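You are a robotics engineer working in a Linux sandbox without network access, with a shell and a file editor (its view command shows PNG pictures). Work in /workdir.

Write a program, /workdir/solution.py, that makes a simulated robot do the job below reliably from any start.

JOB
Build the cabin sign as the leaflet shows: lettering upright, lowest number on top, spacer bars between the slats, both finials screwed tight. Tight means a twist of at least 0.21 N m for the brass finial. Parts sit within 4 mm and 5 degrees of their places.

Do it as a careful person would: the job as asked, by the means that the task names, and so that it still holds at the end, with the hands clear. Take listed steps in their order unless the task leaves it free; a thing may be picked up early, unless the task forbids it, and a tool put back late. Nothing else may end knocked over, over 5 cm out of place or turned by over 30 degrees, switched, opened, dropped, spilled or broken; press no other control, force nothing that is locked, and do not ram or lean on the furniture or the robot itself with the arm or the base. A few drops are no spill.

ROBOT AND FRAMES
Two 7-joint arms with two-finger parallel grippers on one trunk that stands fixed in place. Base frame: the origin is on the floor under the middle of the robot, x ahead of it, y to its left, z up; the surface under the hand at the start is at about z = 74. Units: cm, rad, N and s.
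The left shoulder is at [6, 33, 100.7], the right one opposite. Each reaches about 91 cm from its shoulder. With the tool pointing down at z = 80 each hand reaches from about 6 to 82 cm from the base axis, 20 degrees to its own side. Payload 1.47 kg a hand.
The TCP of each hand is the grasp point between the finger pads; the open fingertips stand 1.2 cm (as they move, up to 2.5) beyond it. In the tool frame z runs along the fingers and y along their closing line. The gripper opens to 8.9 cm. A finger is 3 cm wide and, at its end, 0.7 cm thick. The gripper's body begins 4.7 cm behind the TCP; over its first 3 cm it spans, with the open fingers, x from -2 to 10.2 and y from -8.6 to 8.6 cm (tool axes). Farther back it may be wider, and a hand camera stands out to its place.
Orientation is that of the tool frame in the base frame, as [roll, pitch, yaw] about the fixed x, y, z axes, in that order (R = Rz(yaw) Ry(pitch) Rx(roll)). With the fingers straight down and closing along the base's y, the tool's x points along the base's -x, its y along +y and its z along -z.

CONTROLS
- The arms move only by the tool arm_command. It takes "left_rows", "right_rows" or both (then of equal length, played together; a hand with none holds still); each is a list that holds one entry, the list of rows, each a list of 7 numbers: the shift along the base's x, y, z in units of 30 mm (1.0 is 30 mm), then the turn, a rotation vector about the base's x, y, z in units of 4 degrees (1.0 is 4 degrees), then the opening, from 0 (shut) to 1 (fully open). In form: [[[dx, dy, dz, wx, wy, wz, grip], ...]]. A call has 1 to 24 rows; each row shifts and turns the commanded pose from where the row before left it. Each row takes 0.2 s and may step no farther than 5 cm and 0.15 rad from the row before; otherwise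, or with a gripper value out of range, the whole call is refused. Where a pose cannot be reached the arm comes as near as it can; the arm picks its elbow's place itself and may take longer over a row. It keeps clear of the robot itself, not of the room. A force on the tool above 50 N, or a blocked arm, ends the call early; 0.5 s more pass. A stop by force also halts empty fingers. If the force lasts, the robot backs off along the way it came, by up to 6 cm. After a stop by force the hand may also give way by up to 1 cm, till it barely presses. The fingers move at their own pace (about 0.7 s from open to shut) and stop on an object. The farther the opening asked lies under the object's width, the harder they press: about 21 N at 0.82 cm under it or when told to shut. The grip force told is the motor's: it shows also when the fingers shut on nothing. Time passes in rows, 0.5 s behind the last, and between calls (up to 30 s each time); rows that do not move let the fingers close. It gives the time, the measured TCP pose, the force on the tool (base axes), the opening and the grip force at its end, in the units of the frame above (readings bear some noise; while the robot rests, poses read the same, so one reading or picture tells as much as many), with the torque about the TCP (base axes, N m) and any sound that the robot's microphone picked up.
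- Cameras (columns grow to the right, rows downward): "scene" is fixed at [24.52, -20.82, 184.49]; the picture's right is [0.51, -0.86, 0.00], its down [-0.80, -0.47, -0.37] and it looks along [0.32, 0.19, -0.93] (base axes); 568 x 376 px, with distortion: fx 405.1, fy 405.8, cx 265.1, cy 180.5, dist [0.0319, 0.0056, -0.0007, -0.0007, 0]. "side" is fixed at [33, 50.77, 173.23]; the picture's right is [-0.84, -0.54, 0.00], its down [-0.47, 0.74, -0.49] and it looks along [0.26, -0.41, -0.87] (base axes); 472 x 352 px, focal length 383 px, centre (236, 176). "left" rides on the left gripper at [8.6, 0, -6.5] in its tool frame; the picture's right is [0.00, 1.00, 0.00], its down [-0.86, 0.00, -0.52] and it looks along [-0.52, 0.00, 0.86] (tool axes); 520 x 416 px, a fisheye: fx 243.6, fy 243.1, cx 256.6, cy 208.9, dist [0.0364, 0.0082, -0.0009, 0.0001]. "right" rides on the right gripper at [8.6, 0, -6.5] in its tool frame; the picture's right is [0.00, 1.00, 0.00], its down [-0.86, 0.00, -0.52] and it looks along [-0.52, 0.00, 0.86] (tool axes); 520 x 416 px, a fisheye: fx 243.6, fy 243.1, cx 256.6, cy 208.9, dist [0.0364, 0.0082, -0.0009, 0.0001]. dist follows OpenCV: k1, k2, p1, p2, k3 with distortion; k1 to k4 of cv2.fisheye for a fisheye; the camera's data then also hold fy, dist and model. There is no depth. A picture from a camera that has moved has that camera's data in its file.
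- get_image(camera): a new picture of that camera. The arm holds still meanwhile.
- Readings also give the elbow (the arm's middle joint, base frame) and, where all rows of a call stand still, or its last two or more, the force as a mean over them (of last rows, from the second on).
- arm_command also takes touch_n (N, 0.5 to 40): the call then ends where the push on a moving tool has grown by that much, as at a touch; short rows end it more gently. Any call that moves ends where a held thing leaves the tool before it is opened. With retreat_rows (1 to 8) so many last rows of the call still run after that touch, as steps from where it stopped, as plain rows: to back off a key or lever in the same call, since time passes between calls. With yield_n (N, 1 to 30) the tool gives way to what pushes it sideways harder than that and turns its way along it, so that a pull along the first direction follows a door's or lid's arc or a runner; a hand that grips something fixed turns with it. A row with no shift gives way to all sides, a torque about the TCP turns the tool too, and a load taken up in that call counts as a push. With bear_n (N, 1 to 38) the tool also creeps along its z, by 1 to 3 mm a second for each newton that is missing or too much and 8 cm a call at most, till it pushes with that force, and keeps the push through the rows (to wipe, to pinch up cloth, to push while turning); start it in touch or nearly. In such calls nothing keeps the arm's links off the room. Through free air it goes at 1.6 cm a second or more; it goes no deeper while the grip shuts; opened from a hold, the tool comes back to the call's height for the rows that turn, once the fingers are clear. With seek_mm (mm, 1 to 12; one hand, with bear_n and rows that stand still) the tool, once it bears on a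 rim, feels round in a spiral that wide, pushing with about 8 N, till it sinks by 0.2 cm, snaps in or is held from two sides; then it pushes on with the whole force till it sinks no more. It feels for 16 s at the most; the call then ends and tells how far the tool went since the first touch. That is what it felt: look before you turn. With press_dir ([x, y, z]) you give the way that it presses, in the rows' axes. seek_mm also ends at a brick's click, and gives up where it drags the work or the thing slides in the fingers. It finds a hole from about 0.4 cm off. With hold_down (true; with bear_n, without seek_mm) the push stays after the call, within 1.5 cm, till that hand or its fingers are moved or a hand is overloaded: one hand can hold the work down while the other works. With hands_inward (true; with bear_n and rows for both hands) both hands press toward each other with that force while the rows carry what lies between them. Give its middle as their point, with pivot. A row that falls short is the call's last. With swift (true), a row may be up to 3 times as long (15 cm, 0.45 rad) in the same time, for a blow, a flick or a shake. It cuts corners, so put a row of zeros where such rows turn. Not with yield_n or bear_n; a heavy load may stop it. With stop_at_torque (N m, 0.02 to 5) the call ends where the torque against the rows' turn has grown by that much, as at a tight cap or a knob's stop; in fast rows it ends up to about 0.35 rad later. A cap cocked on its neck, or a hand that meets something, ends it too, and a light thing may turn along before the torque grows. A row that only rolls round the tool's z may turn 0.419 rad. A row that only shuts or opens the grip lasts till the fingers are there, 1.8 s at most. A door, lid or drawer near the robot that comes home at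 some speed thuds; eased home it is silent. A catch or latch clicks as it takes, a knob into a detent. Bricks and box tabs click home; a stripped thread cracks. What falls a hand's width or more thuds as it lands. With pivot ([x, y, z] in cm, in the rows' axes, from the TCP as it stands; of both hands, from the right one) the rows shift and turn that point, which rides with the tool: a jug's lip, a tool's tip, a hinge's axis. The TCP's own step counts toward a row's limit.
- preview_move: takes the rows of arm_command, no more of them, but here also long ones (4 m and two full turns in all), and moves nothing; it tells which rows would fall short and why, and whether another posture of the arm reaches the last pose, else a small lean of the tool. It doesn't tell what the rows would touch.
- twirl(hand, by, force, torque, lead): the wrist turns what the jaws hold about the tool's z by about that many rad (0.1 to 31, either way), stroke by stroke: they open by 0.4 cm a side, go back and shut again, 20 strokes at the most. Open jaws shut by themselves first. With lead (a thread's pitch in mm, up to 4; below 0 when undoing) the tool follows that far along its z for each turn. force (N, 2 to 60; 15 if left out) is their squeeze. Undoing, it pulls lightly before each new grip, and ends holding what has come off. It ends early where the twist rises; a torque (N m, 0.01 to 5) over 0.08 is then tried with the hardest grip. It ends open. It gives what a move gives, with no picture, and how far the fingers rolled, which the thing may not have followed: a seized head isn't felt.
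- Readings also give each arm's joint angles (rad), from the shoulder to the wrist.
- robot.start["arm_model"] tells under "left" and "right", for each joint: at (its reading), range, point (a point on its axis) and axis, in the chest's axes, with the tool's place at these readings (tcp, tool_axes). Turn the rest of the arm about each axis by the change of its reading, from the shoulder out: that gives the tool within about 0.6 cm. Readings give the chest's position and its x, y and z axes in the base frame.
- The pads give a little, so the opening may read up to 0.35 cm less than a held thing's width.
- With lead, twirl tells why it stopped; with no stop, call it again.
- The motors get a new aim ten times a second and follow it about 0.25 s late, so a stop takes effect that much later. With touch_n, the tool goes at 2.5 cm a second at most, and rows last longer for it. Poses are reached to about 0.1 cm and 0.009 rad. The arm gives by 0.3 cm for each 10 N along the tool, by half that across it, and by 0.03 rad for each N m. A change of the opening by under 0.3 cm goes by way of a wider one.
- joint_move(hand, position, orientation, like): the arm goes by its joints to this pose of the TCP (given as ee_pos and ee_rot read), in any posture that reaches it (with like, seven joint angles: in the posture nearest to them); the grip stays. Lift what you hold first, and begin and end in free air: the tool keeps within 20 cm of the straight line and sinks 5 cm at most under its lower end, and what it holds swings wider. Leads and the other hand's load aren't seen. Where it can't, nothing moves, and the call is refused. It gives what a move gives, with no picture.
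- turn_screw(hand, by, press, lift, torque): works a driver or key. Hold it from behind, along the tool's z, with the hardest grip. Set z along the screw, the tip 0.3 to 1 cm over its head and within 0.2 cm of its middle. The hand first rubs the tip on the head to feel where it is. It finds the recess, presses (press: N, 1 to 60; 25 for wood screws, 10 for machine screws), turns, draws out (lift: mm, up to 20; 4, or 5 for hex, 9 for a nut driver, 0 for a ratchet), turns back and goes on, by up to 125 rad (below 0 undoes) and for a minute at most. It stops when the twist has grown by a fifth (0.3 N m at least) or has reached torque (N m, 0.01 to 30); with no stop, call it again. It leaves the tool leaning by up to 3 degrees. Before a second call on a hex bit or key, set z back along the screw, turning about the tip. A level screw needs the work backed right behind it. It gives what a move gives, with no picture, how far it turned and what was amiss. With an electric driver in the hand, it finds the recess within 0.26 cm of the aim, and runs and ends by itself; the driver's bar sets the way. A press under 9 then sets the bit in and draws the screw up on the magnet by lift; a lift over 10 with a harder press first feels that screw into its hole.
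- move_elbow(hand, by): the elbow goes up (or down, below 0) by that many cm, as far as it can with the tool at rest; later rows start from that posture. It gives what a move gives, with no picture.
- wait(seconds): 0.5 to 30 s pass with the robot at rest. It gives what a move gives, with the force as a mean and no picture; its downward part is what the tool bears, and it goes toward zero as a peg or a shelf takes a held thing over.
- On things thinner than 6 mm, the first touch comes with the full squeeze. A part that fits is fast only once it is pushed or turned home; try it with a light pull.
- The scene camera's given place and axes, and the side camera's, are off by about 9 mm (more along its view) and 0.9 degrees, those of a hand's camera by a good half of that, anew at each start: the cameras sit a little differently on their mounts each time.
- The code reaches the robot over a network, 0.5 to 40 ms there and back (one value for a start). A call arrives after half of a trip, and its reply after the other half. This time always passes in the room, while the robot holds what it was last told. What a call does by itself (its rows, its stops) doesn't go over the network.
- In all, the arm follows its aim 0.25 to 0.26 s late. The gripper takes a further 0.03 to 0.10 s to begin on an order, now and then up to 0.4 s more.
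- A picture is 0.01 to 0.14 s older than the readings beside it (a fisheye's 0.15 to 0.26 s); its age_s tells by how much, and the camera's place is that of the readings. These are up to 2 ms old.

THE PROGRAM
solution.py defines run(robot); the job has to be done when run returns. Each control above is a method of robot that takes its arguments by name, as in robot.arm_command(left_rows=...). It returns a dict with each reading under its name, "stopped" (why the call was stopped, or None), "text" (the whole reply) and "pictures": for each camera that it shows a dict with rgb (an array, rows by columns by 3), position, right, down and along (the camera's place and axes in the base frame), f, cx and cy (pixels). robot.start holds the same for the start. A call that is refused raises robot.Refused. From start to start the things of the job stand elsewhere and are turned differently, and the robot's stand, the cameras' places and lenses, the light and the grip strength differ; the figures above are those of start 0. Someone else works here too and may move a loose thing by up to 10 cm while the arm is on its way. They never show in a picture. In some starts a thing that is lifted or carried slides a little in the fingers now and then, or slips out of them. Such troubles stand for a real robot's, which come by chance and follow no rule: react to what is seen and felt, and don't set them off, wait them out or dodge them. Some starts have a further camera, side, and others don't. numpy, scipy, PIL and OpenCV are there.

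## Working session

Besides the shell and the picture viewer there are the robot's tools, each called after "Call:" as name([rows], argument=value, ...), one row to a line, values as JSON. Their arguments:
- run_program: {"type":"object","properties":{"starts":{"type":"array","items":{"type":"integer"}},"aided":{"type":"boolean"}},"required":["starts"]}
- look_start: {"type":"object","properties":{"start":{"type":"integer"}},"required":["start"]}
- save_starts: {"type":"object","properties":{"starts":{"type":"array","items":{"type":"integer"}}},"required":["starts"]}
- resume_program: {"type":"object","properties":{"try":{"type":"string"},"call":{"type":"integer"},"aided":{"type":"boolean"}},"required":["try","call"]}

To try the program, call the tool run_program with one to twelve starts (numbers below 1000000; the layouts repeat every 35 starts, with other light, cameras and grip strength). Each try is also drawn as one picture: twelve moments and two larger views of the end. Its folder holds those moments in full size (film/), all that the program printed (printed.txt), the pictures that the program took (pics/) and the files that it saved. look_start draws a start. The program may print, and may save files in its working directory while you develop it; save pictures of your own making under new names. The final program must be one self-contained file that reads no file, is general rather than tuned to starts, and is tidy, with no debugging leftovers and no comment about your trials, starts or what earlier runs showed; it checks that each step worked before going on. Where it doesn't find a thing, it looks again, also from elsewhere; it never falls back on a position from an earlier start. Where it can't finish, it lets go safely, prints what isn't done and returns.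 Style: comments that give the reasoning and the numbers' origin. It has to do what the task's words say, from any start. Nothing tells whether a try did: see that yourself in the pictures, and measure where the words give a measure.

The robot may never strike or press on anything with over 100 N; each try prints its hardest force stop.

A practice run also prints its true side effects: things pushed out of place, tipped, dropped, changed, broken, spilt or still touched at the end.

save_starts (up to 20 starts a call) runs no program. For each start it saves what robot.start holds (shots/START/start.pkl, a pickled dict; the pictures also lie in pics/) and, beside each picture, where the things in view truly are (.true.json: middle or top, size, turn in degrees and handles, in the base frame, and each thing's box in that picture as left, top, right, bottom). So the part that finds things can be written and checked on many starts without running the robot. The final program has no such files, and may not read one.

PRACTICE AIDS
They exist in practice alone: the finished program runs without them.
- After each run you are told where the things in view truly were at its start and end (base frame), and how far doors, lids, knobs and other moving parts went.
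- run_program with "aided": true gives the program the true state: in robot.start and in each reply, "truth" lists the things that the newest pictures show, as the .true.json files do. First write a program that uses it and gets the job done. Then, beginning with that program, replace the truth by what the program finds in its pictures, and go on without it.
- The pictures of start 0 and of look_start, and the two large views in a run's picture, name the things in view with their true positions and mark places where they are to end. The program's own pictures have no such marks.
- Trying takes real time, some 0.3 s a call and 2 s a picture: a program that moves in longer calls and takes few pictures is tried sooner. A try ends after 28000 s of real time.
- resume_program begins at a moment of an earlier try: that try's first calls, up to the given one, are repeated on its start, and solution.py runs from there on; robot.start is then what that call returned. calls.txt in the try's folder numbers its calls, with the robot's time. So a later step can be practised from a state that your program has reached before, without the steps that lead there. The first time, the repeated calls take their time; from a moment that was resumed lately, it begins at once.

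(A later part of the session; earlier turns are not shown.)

```bash
cd /workdir && cat src/h_find.py
```

```text
# --------------------------------------------------------------------------------------
# Finding a thing from nothing: by its colour in several pictures, then by its edges.
# --------------------------------------------------------------------------------------
RANDOM = np.random.default_rng(0)
# A board is covered by what lies on it, so it is sought as all of these together.
COVERED = {"slat board": ("board", "pine", "red", "green", "blue"),
           "spacer board": ("board", "pine", "cream", "brass")}
HEAVY = ("plinth", *COVERED)  # these always lie flat on the table


class Hull:
    """Tells how likely points in space are inside something of a colour: such points have
    that colour in every picture. Pixels that show known things of the colour don't count."""

    def __init__(self, kind, views, known):
        colours = COVERED.get(kind, [SHAPES[kind].colour])
        alike = [thing for thing in known if kind in COVERED or thing.shape.colour in colours]
        self.views, self.maps = views, []
        for view in views:
            fresh = (view.free > 60) & (view.depth(view.boxes(alike, 0.3)) > 500)
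            fresh = cv2.resize(fresh.astype(np.float32), view.camera.size)
            chance = sum(view.chance[colour] for colour in colours)
            if kind in SLATS:  # with its cream lettering
                chance += view.chance["cream"] * np.minimum(4 * cv2.blur(chance, (15, 15)), 1)
            self.maps.append(np.dstack([fresh * chance, fresh]))

    def __call__(self, points):
        total = sum(sample(both, view.project(points)) for view, both in zip(self.views, self.maps))
        return (total[..., 0] / np.maximum(total[..., 1] + 0.2, 2)) ** 2

    def seeds(self, heights, allowed, radius):
        """Likely points on the rays of pixels of the colour, at these heights, but for those
        amid a patch wider than the radius."""
        points = []
        for view, both in zip(self.views, self.maps):
            rays = view.camera.rays @ view.T[:3, :3].T
            rays = rays[(cv2.resize(both[..., 0], view.free.shape[::-1]) > 0.5) & (rays[..., 2] < -0.2)]
            if len(rays):
                rays = RANDOM.choice(rays, len(heights))
                points += list(view.eye + rays * ((heights - view.eye[2]) / rays[:, 2])[:, None])
        points = np.reshape(points, (-1, 3))
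        points = points[allowed(points)]
        points = points[self(points) > 0.3]
        around = radius * np.array([heading(k * np.pi / 3) for k in range(6)])
        return points[self(points) - self(points[:, None] + around).mean(1) > 0.25]


def probes(kind):
    """For a thing lying along x: points inside it, beside it and beyond its ends."""
    length, width = np.sort(SHAPES[kind].half)[:0:-1]
    if kind in SLATS:
        width = 1.2  # between standing and lying flat
    xs = np.linspace(-1, 1, 11) * max(length - 0.5, 0.5)
    rows = np.linspace(-1, 1, 3) * (width - 0.8) if width > 1.5 else [0]
    return (np.array([(x, y, 0) for x in xs for y in rows]),
            np.array([(x, side * (width + 1.3), 0) for x in xs[1::2] for side in (-1, 1)]),
            np.array([(end * (length + 1.2), y, 0) for end in (-1, 1) for y in rows]))


def candidates(kind, hull, allowed, count):
    """The best few places for a thing, as poses with x along it: lines through pairs of
    likely points, bred for a few generations."""
    flat = kind in HEAVY
    half = np.sort(SHAPES[kind].half)
    lowest = TABLE_Z + half[0]
    seeds = hull.seeds(lowest + (0 if flat else 22) * RANDOM.random(2500) ** 3, allowed, half[1] + 3)
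    if len(seeds) < 2:
        return []
    a, b = RANDOM.choice(seeds, 80000), RANDOM.choice(seeds, 80000)
    fitting = np.flatnonzero((norm(a - b) > 0.8 * half[2]) & (norm(a - b) < 2 * half[2]))[:2500]
    lines = np.stack([(a + b) / 2, unit(a - b)], 1)[fitting]
    inside, beside, beyond = probes(kind)
    spots = np.vstack([inside, beside, beyond])
    worth = np.concatenate([np.full(len(group), share / len(group))
                            for group, share in ((inside, 1), (beside, -0.8), (beyond, -0.25))])
    for spread in (1.5, 1.2, 0.9, 0.6, 0.4, 0.25, 0.15, 0):
        middle, along = lines[:, None, 0], lines[:, None, 1]
        across = unit(np.cross(Z + 0.01 * X, along))
        score = hull(middle + spots[:, :1] * along + spots[:, 1:2] * across) @ worth
        score -= np.maximum(lowest - 0.3 - middle[:, 0, 2] + half[2] * np.abs(along[:, 0, 2]), 0)
        best = []
        while len(best) < (3 * count if spread > 0.5 else count) and score.max(initial=-1) > 0.1:
            best.append(lines[score.argmax()])
            off = lines[:, 0] - best[-1][0]
            score[(norm(np.cross(off, best[-1][1])) < half[1] + 0.7) & (norm(off) < half[2] / 2 + 2)
                  & (half[2] * norm(np.cross(lines[:, 1], best[-1][1])) < 4)] = -1
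        if not best or not spread:
            return [pose(middle, axes(np.cross(along, np.cross(Z + 0.01 * X, along)), along))
                    for middle, along in best]
        noise = RANDOM.normal(0, spread, (len(best), 30, 2, 3)) * [1, 1, 0 if flat else 0.7]
        noise[:, 0], noise[:, :, 1] = 0, noise[:, :, 1] / half[2]
        noise *= RANDOM.random((len(best), 30, 2, 1))
        lines = np.array(best)[:, None] + noise
        lines[:, 1:, 0] += lines[:, 1:, 1] * RANDOM.normal(0, spread, (len(best), 29, 1))
        lines = lines.reshape(-1, 2, 3)
        lines[:, 1] = unit(lines[:, 1])


def attitudes(kind, T):
    """The ways in which a thing may lie along a candidate's line."""
    def turned(*vectors):
        return [T @ pose(turn=rot(np.multiply(vector, DEG))) for vector in vectors]

    if kind == "post":
        return [U @ pose(end * 0.5 * X, rot(end * 90 * DEG * Y))
                for U in turned(0 * X, 30 * X, 60 * X) for end in (-1, 1)]
    if kind == "finial":
        return [pose(T[:3, 3])] + [pose(T[:3, 3], axes(heading(k * np.pi / 4), Z)) for k in range(8)]
    if kind in SLATS:
        return turned(0 * X, 90 * X, 60 * X, 120 * X)
    return turned(*{"plinth": [0 * X], "spacer": [0 * X], "rail": [0 * X, 25 * X, -25 * X, 90 * X]}
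                  .get(kind, [0 * Z, 180 * Z]))


def colouring(thing, views):
    """How well the tops of a board's pine pieces have their colour."""
    spots = carry(thing.T, [middle + half * (0, y, 1) for middle, half, _ in thing.shape.boxes[1:]
                            for y in np.linspace(-0.9, 0.9, 13)])
    return np.mean([sample(view.chance["pine"], view.project(spots)) for view in views])


def best_views(T, views, count=4):
    spots = carry(T, 6 * CORNERS)
    return sorted(views, key=lambda view: -view.sees(spots)[1].mean() / norm(view.eye - T[:3, 3]))[:count]


def footing(thing, known):
    """The gap between a thing and what is nearest to it; below 0 it has sunk in."""
    points = thing.skin(step=0.6)
    boxes = Boxes([box for other in known for box in other.boxes()])
    return min(points[:, 2].min() - TABLE_Z, boxes.distance(points).min())


def balanced(thing, known):
    """Whether a level thing is borne on all sides of its middle."""
    points = thing.skin(step=0.6)
    gaps = Boxes([box for other in known for box in other.boxes()]).distance(points)
    borne = (np.minimum(gaps, points[:, 2] - TABLE_Z) < 0.1) & (points[:, 2] < points[:, 2].min() + 0.1)
    feet = carry(inv(thing.T), points[borne])[:, np.abs(thing.T[2, :3]) < 0.5]
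    return (feet > -0.3).any(0).all() and (feet < 0.3).any(0).all()


def laid_level(thing, known):
    """A copy of a thing that rests level on the nearest surface that can bear it, or None."""
    R = thing.T[:3, :3]
    k = np.abs(R[2]).argmax()
    tilt = np.cross(R[:, k] * np.sign(R[2, k]), Z)
    if norm(tilt) > 0.45 or (thing.kind == "finial" and R[2, 2] < 0.7):
        return None
    copy = Thing(thing.kind, pose(thing.T[:3, 3], rot(unit(tilt) * np.arcsin(norm(tilt))) @ R))
    copy.level, start, bottom = True, copy.T, copy.skin()[:, 2].min()
    tops = {round(T[2, 3] + np.abs(T[2, :3]) @ half, 2) for other in known
            for T, half in other.boxes() if other.level and thing.kind not in HEAVY}
    for top in sorted({TABLE_Z, *tops}, key=lambda z: abs(z - bottom)):
        copy.local = shifted(start, (top - bottom) * Z)
        if thing.kind in HEAVY or (abs(top - bottom) < 1.5 and footing(copy, known) > -0.2
                                   and balanced(copy, known)):
            return copy
    return None


def trial(kind, T, views, known):
    """Fits a thing from a first guess, freely and resting level. Returns the better outcome:
    its merit and the thing."""
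    thing, outcomes = Thing(kind, T), []
    if kind not in HEAVY:
        fit([thing], views, known, (7, 4, 2.5))
        gap = footing(thing, known)
        # Things neither sink nor hover, and seldom lean.
        doubt = 0.08 + 0.5 * max(-0.3 - gap, 0) + 0.1 * np.clip(gap - 0.3, 0, 1)
        outcomes.append((support(thing, views, known) - doubt, thing))
    thing = laid_level(thing, known)
    if thing:
        fit([thing], views, known, (7, 4, 2.5) if kind in HEAVY else (4, 2.5))
        pine = colouring(thing, views) / 2 if kind in COVERED else 0
        outcomes.append((support(thing, views, known) + pine, thing))
    return max(outcomes, key=operator.itemgetter(0))


def find(kind, views, known, allowed, least=0.3):
    """The best supported thing of a kind among the places allowed, or None."""
    tried = [(least, None)]
    for T in candidates(kind, Hull(kind, views, known), allowed, 4):
        tried += [trial(kind, U, best_views(T, views), known) for U in attitudes(kind, T)]
        merit, thing = max(tried, key=operator.itemgetter(0))
        if merit > 0.6:
            break
    # A fit may have caught on a wrong edge; it is shaken a few times unless it is plainly right.
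    for _ in range(14):
        merit, thing = max(tried, key=operator.itemgetter(0))
        if thing is None or merit > 0.72:
            break
        half = thing.shape.half
        shake = RANDOM.normal(0, np.r_[0.4 + 0.1 * half, 1.0 / norm(half * (1 - np.eye(3)))])
        shake *= stiffness(thing) < 1e3
        tried.append(trial(kind, thing.T @ pose(shake[:3], rot(shake[3:])), best_views(thing.T, views), known))
    DEBUG.append((kind, np.round([m for m, _ in tried], 2)))
    return max(tried, key=operator.itemgetter(0))[1]


def face_samples(view, thing, points, normal, known, image):
    """An image's values at points on one face of a thing, and for each a weight: 0 where it is
    hidden, and the more the more squarely and closely the face is seen."""
    T = view.place_of(thing)
    spots = carry(T, points + 0.05 * normal).reshape(-1, 3)
    uv, shown = view.sees(spots)
    shown &= view.boxes({thing, *known}).meet(view.eye, spots - view.eye) > 1
    facing = np.maximum(unit(view.eye - spots) @ T[:3, :3] @ normal - 0.3, 0)
    weight = shown * facing * 40 / np.maximum(norm(view.eye - spots), 20)
    return sample(image, uv).reshape(points.shape[:-1]), weight.reshape(points.shape[:-1])


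def groove_signs(post, views, known):
    """For the post's four faces: how much darker the middle strip is than the two beside it
    (as a logarithm), and how well the face has been seen."""
    darker, seen = np.zeros(4), np.zeros(4)
    strips = np.array([-1.3, -1.0, -0.45, -0.15, 0.15, 0.45, 1.0, 1.3])
    points = np.array([[(POST_WIDTH / 2, y, z) for y in strips] for z in np.linspace(-8, 8, 17)])
    for view, k in itertools.product(views, range(4)):
        turn = rot(k * 90 * DEG * Z)
        light, weight = face_samples(view, post, points @ turn.T, turn[:, 0], known, view.brightness)
        weight = weight.min(1) / len(points)
        darker[k] += weight @ (np.minimum(light[:, :2].mean(1), light[:, 6:].mean(1)) - light[:, 2:6].mean(1))
        seen[k] += weight.sum()
    return darker / (seen + 0.01), seen


@functools.lru_cache(None)
def lettering(kind):
    """About how the middle 22 by 3 cm of a slat's face look, at 10 pixels to the cm."""
    face = np.zeros((31, 221), np.float32)
    number, name, name_to = SLATS[kind]
    for word, *ends in ((number, NUMBER_FROM, NUMBER_TO), (name, NAME_FROM, name_to)):
        ink = np.zeros((100, 500), np.uint8)
        cv2.putText(ink, word, (10, 80), cv2.FONT_HERSHEY_TRIPLEX, 2, 255, 4)
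        x, y, width, height = cv2.boundingRect(ink)
        left, right = (round(110 + 10 * end) for end in ends)
        face[3:26, left:right] = cv2.resize(ink[y:y + height, x:x + width], (right - left, 23),
                                            interpolation=cv2.INTER_AREA)
    return blur(face, 1.5) - blur(face, 12)


def text_sense(slat, views, known):
    """How much better a slat's faces correlate with its lettering upright than upside down.
    That is 0.2 to 0.5 the one way or the other wherever enough of a face shows."""
    z, x = np.mgrid[1.5:-1.5:31j, -11:11:221j]
    points, text = np.dstack([x, np.full_like(x, -SLAT[1] / 2), z]), lettering(slat.kind)
    better = seen = 0.0
    for view, side in itertools.product(views, (1, -1)):
        light, weight = face_samples(view, slat, points * [side, side, 1], -side * Y, known, view.brightness)
        if (weight[5:25] > 0).mean() > 0.4:
            light = np.clip(light - blur(light * weight, 12) / (blur(weight, 12) + 1e-6), -1, 1)
            upright, upturned = (cv2.matchTemplate(np.float32(light * weight), way[3:-3, 6:-6], cv2.TM_CCORR).max()
                                 for way in (text, np.flip(text)))
            scale = np.sqrt((light ** 2 * weight).sum() * (text ** 2 * weight).sum()) + 1e-6
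            better += weight.mean() * (upright - upturned) / scale
            seen += weight.mean()
    return better / (seen + 0.03)


def orient(thing, views, known):
    """Settles what an outline leaves open: a post's grooved face and a slat's upper edge.
    Returns whether the pictures show it. Grooves measure 0.14 or more, plain faces under 0.03."""
    if thing.kind == "post":
        darker, seen = groove_signs(thing, views, known)
        evidence = (darker - 0.08) * np.minimum(seen, 0.2) + [1e-4, 0, 0, 0]
        if not thing.sure or evidence.max() > max(evidence[0], 0) + 0.008 or evidence[0] < -0.008:
            thing.local = thing.local @ pose(turn=rot(evidence.argmax() * 90 * DEG * Z))
        DEBUG.append(("groove", darker, seen))
        return evidence.max() > 0.008 or (evidence < -0.008).sum() == 3
    if thing.kind in SLATS:
        sense = text_sense(thing, views, known)
        DEBUG.append(("text", sense))
        if sense < (-0.25 if thing.sure else -0.12):
            thing.local = thing.local @ pose(turn=rot(np.pi * X))
        return abs(sense) > 0.12
    return True


def track(thing, views, known):
    """Fits a thing anew from where it is believed to be. Returns whether it is there."""
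    def judged(T, reaches=(), handicap=0):
        """The evidence for a pose, the pose, and the mean marks of all edges and of the ends.
        Chance edges get marks of about 0.2."""
        thing.local = T
        if reaches:
            fit([thing], views, known, reaches)
        marks, _, at_end = edge_marks(thing, views, known)
        return ((marks - 0.2).sum() - handicap, thing.local, marks.sum() / (len(marks) + 4),
                (marks[at_end].sum() + 1) / (at_end.sum() + 2))

    before, evidence = thing.local, operator.itemgetter(0)
    best = judged(before, (4, 2.5, 1.5))
    DEBUG.append(("track", thing.kind, np.round([best[0], *best[2:]], 2)))
    if min(best[2:]) < 0.5:
        best = max(best, judged(before, (14, 9, 5, 2.5, 1.5), 3), key=evidence)
    if best[3] < 0.25 and not thing.built and thing.kind != "finial":
        # The sides of a bar fit just as well when it has been moved along its length.
        slid = max((judged(best[1] @ pose(s * thing.shape.long_axis), (4,))
                    for s in np.linspace(-10, 10, 26)), key=evidence)
        best = max(best, judged(slid[1], (2.5, 1.5), 6), key=evidence)
    DEBUG.append(("   ->", np.round([best[0], *best[2:]], 2), np.round(apart(before, best[1]), 3)))
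    thing.local = best[1] if best[2] > 0.3 else before
    return best[2] > 0.3


def spot_stud(stud, views):
    """Moves a stud, by 1 cm at most, to where the pictures show a grey strip on the wood."""
    moves = np.mgrid[-1:1:26j, -1:1:26j, :1].reshape(3, -1).T
    score = -0.5 * norm(moves)
    for view in views:
        side = 0.55 * unit(np.cross(Z, view.eye - stud.T[:3, 3]))
        for down, (aside, worth) in itertools.product((0.1, 0.6), ((0, 2), (side, -1), (-side, -1))):
            uv, shown = view.sees(stud.T[:3, 3] + moves + aside - down * Z)
            score += worth * sample(view.chance["steel"], uv) * (shown.mean() > 0.5)
    stud.local = shifted(stud.T, moves[score.argmax()])
```

```bash
cd /workdir && cat src/i_look.py src/j_grasp.py
```

```text
# --------------------------------------------------------------------------------------
# Taking the cameras to where they can see.
# --------------------------------------------------------------------------------------
KIT = ["slat board", "spacer board", "plinth", "red", "green", "blue", "finial", "finial",
       "spacer", "spacer", "spacer", "rail", "post", "post", "black"]  # the easiest to tell first
# Views of the bench from 40 cm above it: the camera's x and y, its lean, and the picture's up.
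# A camera sees 46 cm ahead and 60 cm to either side from there; three headings for each camera
# tell its mount's error from the things' places. The first views are placed from the robot's
# base, the others from the point between the boards.
FIRST_VIEWS = {"left": [((52, 22), (0, 0), 0), ((44, 30), (0, 0), -25)],
               "right": [((52, -20), (0, 0), 0), ((44, -30), (0, 0), 25)]}
BENCH_VIEWS = {"left": [((4, 2), (0.1, 0), -15), ((-4, 12), (0, 0.15), -75),
                        ((-2, 22), (0, 0), 80), ((-4, 42), (0, -0.1), -10)],
               "right": [((10, -16), (0.1, 0.1), 15), ((-4, -28), (0, 0), -80),
                         ((-4, -48), (0, 0.1), 80), ((-2, -50), (0.1, 0), 0)]}


class Lookout(Cell):
    def look(self, arm):
        arm.settle()
        return View(arm, self.robot.get_image(camera=arm.side)["pictures"][arm.side])

    def tour(self, stations, origin):
        """Pictures from those of the stations that a free hand can get to."""
        views = []
        for arm in self.arms:
            for place, lean, up in stations[arm.side] * (not arm.held):
                along = np.r_[lean, -1]
                camera = pose(origin + (*place, TABLE_Z + 40), axes(along, np.cross(along, heading(up * DEG))))
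                goal = camera @ inv(MOUNT)
                q, good = arm.chain.solve(goal)
                if good[0] and arm.chain.room(q)[0] > 0.05 and arm.clearance(q, self.obstacles(), FULL_GAP)[0] > 1:
                    with contextlib.suppress(NoWay):
                        self.travel(arm, goal, q[0])
                        arm.fingers(FULL_GAP)
                        views.append(self.look(arm))
        return views

    def aim_camera(self, arm, spots, distance, wish, keep_off=()):
        """Takes a camera to where it sees the spots from about this distance. wish gives the
        cost of each direction from the spots to the camera."""
        middle = np.mean(spots, 0)
        bearing, rise, far, roll = np.reshape(np.meshgrid(
            np.arange(0, 360, 20) * DEG, np.array([25, 40, 55, 72]) * DEG, [1, 1.25, 1.6],
            np.arange(0, 360, 45) * DEG), (4, -1))
        out = np.c_[np.cos(bearing) * np.cos(rise), np.sin(bearing) * np.cos(rise), np.sin(rise)]
        cameras = np.tile(np.eye(4), (len(out), 1, 1))
        cameras[:, :3, 3] = middle + distance * far[:, None] * out
        # Tipped by 15 degrees, so that the spots show above the camera's own fingers.
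        cameras[:, :3, :3] = Rotation.from_euler("ZYZ", np.c_[bearing, -np.pi / 2 - rise, roll]
                                                 ).as_matrix() @ rot(-15 * DEG * X)
        rays = unit((spots - cameras[:, None, :3, 3]) @ cameras[:, :3, :3])
        framed = (rays[..., 2] > 0.6) & (rays[..., 1] > -0.68) & (rays[..., 1] < 0.16)
        goals = cameras @ inv(MOUNT)
        q, good = arm.chain.solve(goals)
        cost = wish(out) + 1.5 * far - 6 * framed.mean(1) + 0.12 * norm(q - arm.q)
        good &= arm.chain.room(q) > 0.1
        obstacles = self.obstacles(extra=[*self.bulk(arm.other), *keep_off])
        robot, choices = Boxes(arm.other.boxes()), []
        for k in sorted(np.flatnonzero(good), key=cost.item):
            if len(choices) < 25 and arm.clearance(q[k], obstacles, FULL_GAP, arm.load())[0] > 2.2:
                eye = cameras[k, :3, 3]
                choices.append((cost[k] + 6 * np.mean(robot.meet(eye, spots - eye) < 1), k))
        for _, k in sorted(choices)[:6]:
            path = self.route(arm, q[k], self.obstacles(extra=self.bulk(arm.other)))
            if path:
                self.follow(arm, path, goals[k])
                return arm.fingers(FULL_GAP)
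        raise NoWay(f"the {arm.side} camera cannot get a view")

    def circle(self, spots, distance, count, arms=(), rise=0.8):
        """Pictures of some spots from different sides, by the free hands, the nearer first."""
        middle, views = np.mean(spots, 0), []

        def wish(out):
            alike = [out @ unit(view.eye - middle) for view in views]
            return 4 * np.max([np.zeros(len(out)), *alike], 0) + 3 * np.abs(out[:, 2] - rise)

        free = sorted((arm for arm in arms or self.arms if not arm.held), key=lambda arm: norm(arm.chain.shoulder - middle))
        for arm in free:
            with contextlib.suppress(NoWay):
                if len(views) < count and not arm.other.held and norm(arm.other.tool[:3, 3] - middle) < 45:
                    self.park(arm.other)
                while len(views) < count:
                    self.aim_camera(arm, spots, distance, wish)
                    views.append(self.look(arm))
        if not views:
            raise Trouble("no camera can get a view")
        return views

    def on_bench(self, points):
        """Where things are sought: over the table and a hand's width beyond its front."""
        x, y, _ = (points - self.middle).T
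        return ((x > TABLE_FRONT - 8) & (x < TABLE_BACK - 8) & (np.abs(y) < TABLE_HALF_WIDTH + 5)
                & (Boxes(self.room).distance(points) > -0.5))

    def survey(self):
        """Finds the whole kit, and with it how the cameras sit on their mounts."""
        def ahead(points):
            return (np.abs(points[:, 0] - 52) < 34) & (np.abs(points[:, 1]) < 65)

        def heavy_things(views):
            # Until the cameras are known, edges are some pixels off, so any merit will do.
            found = []
            for kind in KIT[:3]:
                found.append(find(kind, views, found, ahead, least=-1))
                if not found[-1]:
                    raise Trouble(f"the {kind} is nowhere to be seen")
            return found

        for arm in self.arms:
            if arm.tool[2, 3] < TABLE_Z + 32:
                arm.glide(shifted(arm.tool, (TABLE_Z + 33 - arm.tool[2, 3]) * Z))
        views = self.tour(FIRST_VIEWS, RANDOM.normal(0, 1, 3))
        self.furnish(*(board.T for board in heavy_things(views)[:2]))
        views += self.tour(BENCH_VIEWS, self.middle)
        heavy = heavy_things(views)
        fit(heavy, views, heavy, (12, 9, 6, 4, 3, 2), calibrate=True)
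        self.things, missing = [], []
        for kind in KIT:
            thing = find(kind, views, self.things, self.on_bench)
            self.things += [thing] * bool(thing)
            missing += [Thing(kind, pose(self.middle))] * (not thing)
        fit(self.things, views, self.things, (3, 2), calibrate=True)
        # What was found early may have been misled by things found since.
        for thing in self.things:
            near = best_views(thing.T, views)
            if support(thing, near, self.things) < 0.6:
                merit, _ = trial(thing.kind, thing.T, near, self.besides(thing))
                self.refind(thing, views, merit)
        self.things += missing
        for thing in missing:
            self.seek(thing)
        self.furnish(self.named("slat board")[0].T, self.named("spacer board")[0].T)
        self.unseen = []
        # Slanting views tell a camera's error along its axis from its arm's error in height.
        for arm in self.arms[::-1]:
            with contextlib.suppress(Trouble):
                views += self.circle(carry(self.plinth.T, CORNERS * PLINTH / 2), 27, 2, [arm], rise=0.6)
        for thing in self.things:
            thing.sure = orient(thing, views, self.things) and thing.level
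        fit(self.things, views, self.things, (4, 3, 2, 1.5), calibrate=True)

    def refind(self, thing, views, least=0.35):
        found = find(thing.kind, views, self.besides(thing), self.on_bench, least)
        if found:
            thing.local, thing.level = found.T, found.level
            thing.sure = orient(thing, views, self.things)
        return bool(found)

    def review(self, views, wanted):
        """Brings all that the pictures show up to date. Returns whether the one wanted was seen."""
        def in_view(thing):
            return sum(view.sees(thing.skin())[1].mean() > 0.85
                       and norm(view.eye - thing.T[:3, 3]) < 55 for view in views) > 1

        before = {thing: thing.T for thing in self.things}
        shown = [thing for thing in self.things
                 if not thing.holder and not thing.built and (thing is wanted or in_view(thing))]
        lost = [thing for thing in shown
                if not track(thing, best_views(thing.T, views), self.things)]
        lost = [thing for thing in lost if not self.refind(thing, views)]
        for part in self.things:
            if part.built:  # it goes where the plinth goes
                part.local = self.plinth.T @ inv(before[self.plinth]) @ part.T
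            elif apart(before[part], part.T)[0] > 0.5:
                part.sure = False
        for post in self.named("post", built=True):
            if in_view(post) and not track(post, views, self.things):
                found = find("post", views, self.besides(post), self.on_bench, 0.45)
                if found and norm(found.T[:3, 3] - post.T[:3, 3]) > 2:
                    post.local = found.T  # it has been knocked out, and nothing holds the bars
                    for part in self.things:
                        if part.built and (part is post or part.kind != "post"):
                            part.built = part.level = part.sure = False
        print("   review", wanted, wanted.T[:3, 3], wanted.level, "lost", *lost)
        return wanted not in lost

    def seek(self, thing):
        """Looks for a thing around where it was last, then all over the bench. Returns the
        pictures."""
        ring = [thing.T[:3, 3] * [1, 1, 0] + TABLE_Z * Z + 15 * heading(k * np.pi / 3) for k in range(6)]
        views = self.circle(np.array(ring), 40, 3)
        if not self.review(views, thing):
            views += self.tour(FIRST_VIEWS, np.zeros(3)) + self.tour(BENCH_VIEWS, self.middle)
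            if not self.review(views, thing):
                raise Trouble(f"the {thing} is nowhere to be seen")
        return views

    def study(self, thing):
        """A closer look at a thing that leans, has moved, or has not shown its groove or text."""
        views = self.circle(carry(thing.T, CORNERS * thing.shape.half), 27, 3)
        merit, fitted = trial(thing.kind, thing.T, views, self.besides(thing))
        if merit > 0.35:
            thing.local, thing.level = fitted.T, fitted.level
        if self.refind(thing, views, max(merit + 0.03, 0.35)) or track(thing, views, self.things):
            orient(thing, views, self.things)
            thing.sure = True
        else:
            self.seek(thing)


# --------------------------------------------------------------------------------------
# Ways to hold each part.
# --------------------------------------------------------------------------------------
TIP_ROOM = 0.25  # the fingertips stop this short of what a part lies on
# The hand as balls (middle, radius), to tell quickly which two holds go together.
HAND_BALLS = np.array([(0, 0, 0.8, 2.1), (0, 0, -2, 2.5), (0, 3, -6.5, 3.3), (0, -3, -6.5, 3.3),
                       (0, 2, -11, 4.6), (0, -2, -11, 4.6), (0, 0, -17, 7), (0, 0, -25, 12),
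                       (9.4, 0, -7.9, 3.0)])


def bar_holds(kind):
    """Holds across a bar, leaning along it: TCP, approach, closing line, width and cost."""
    shape = SHAPES[kind]
    long, post = shape.long_axis, kind == "post"
    for face in (side * axis for axis in (X, Y, Z) if axis @ long == 0 for side in (1, -1)):
        closing = np.cross(face, long)
        width, height = 2 * shape.half @ np.abs(closing), shape.half @ np.abs(face)
        for lean, along in itertools.product(np.arange(-60, 61, 15) * DEG,
                                             (-4, -1, 2, 5) if post else (-8, -3, 0, 3, 8)):
            approach = -np.cos(lean) * face - np.sin(lean) * long
            # The fingers' lowest corner covers both sides of a post's groove, and stays
            # above the clips that the slats stand in.
            corner = max(TIP_ROOM - height, height - (3.0 if post else 2.1))
            back = (corner + TIP * np.cos(lean) + FINGER_HALF_WIDTH * abs(np.sin(lean)))
            middle = (corner + height) / 2
            point = along * long + middle * face - approach * (back - middle) / np.cos(lean)
            if post or abs(lean) < 0.8:
                yield point, approach, closing, width, lean ** 2 * (0.7 if post else 3) + (along / 8) ** 2
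        for lean in np.arange(-30, 31, 15)[:5 * post] * DEG:
            approach = -np.cos(lean) * long - np.sin(lean) * face
            yield (POST_HEIGHT / 2 - 0.5) * long + approach * -0.5, approach, closing, width, 2 * lean ** 2


def finial_holds():
    """By the ball: along the axis, as the thread needs it, or aslant, to fetch it from far
    out or to stand it up. Aslant, the ball is near the fingers' corner, which spares the table."""
    for bearing, lean in itertools.product(np.arange(0, 360, 15) * DEG, np.arange(0, 61, 15) * DEG):
        approach = -np.cos(lean) * Z - np.sin(lean) * heading(bearing)
        closing = heading(bearing + np.pi / 2)
        for deep, aside in ((1.5, 0.6), (1.5, -0.6)) if lean > 0.6 else ((1.1, 0),):
            point = aside * np.cross(closing, approach) - deep * approach
            yield point, approach, closing, 2 * BALL_RADIUS, lean ** 2


class Holds:
    """All holds of a kind of part, as tool poses in the part's frame."""

    def __init__(self, kind):
        holds, points = [], skin_of(kind, 1.3)
        for point, approach, closing, width, cost in finial_holds() if kind == "finial" else bar_holds(kind):
            for side in (1, -1):
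                T = pose(point, axes(approach, side * np.cross(closing, approach)))
                if Boxes(hand_boxes(tenth(width))[8:]).distance(carry(inv(T), points)).min() > 0.6:
                    holds.append((T, width, cost))
        self.T, self.width, self.cost = map(np.array, zip(*holds))

    def beside(self, tool):
        """Which holds leave room for another hand with this pose in the part's frame."""
        middles, radii = HAND_BALLS[:, :3], HAND_BALLS[:, 3]
        own = middles @ self.T[:, :3, :3].transpose(0, 2, 1) + self.T[:, None, :3, 3]
        gaps = norm(own[:, :, None] - carry(tool, middles)) - radii[:, None] - radii
        return gaps.min((1, 2)) > 0.3


holds_of = functools.lru_cache(None)(Holds)


def square_up(thing):
    """Closing pads centre a part and turn two of its faces flat against them."""
    T = thing.local
    if thing.kind != "finial":
        pinched = max((side * axis for axis in T[:3, :3].T for side in (1, -1)), key=Y.dot)
        turn = np.cross(pinched, Y)
        T = pose(1.2 * Z, rot(unit(turn) * np.arcsin(norm(turn)))) @ pose(-1.2 * Z) @ T
    thing.local = shifted(T, -T[1, 3] * Y)


def straighten(finial, depth):
    """The camera beside the fingers sees well in which direction a finial's foot is, but its
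    distance only to 0.4 cm and its lean to 3 degrees. Unless the pictures plainly say otherwise,
    the finial is taken to be straight, with its foot at this depth along the tool's z."""
    T, eye = finial.local, MOUNT[:3, 3]
    foot = carry(T, -BALL_HEIGHT * Z)
    if T[2, 2] < -np.cos(6 * DEG):
        if abs(foot[2] - depth) < 0.35:
            foot = eye + (foot - eye) * (depth - eye[2]) / (foot[2] - eye[2])
        finial.local = pose(foot - BALL_HEIGHT * Z, axes(-Z, T[:3, 0]))


def foot_depth(finial):
    return carry(finial.local, -BALL_HEIGHT * Z)[2]


class Place:
    """Where a part is to go: its pose, and from how high it comes straight down."""
    hover, screwed = 6.0, False

    def __init__(self, local, cost=0.0):
        self.local, self.cost = local, cost

    @property
    def T(self):
        return self.local

    def tool(self, part, height):
        """The tool's pose that puts the part in its fingers so high above the place."""
        return shifted(self.T @ inv(part.local), height * Z)


class Joint(Place):
    """A place in the sign. It goes with the parts that are there already (mates): each offers
    a mortise, groove or stud at the point mouth of its own frame. The seat's pose is local,
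    counted from midway between the mouths, and the part enters them from entry cm above it."""

    def __init__(self, mates, mouth, local, entry, screwed=False):
        super().__init__(local)
        self.mates, self.mouth, self.entry, self.screwed = mates, mouth, entry, screwed
        # What goes into the grooves has to pass the studs beside them first.
        self.hover = entry + (STUD_LENGTH if entry > STUD_LENGTH else 0) + 2.2

    @property
    def mouths(self):
        return np.array([carry(mate.T, self.mouth) for mate in self.mates])

    @property
    def T(self):
        mouths = self.mouths
        along = mouths[1] - mouths[0] if len(mouths) > 1 else self.mates[0].T[:3, 0]
        return pose(mouths.mean(0), axes(Z, along)) @ self.local

    def misses(self, part):
        """How far from each mouth the spot of a part is that has to enter it."""
        return carry(part.T @ inv(shifted(self.T, self.entry * Z)), self.mouths) - self.mouths

    def seats(self, part):
        """Whether a part sits here within the job's 4 mm and 5 degrees."""
        shift, turn = apart(part.T, self.T)
        return shift < 0.4 and (turn < 5 * DEG or self.screwed)
```

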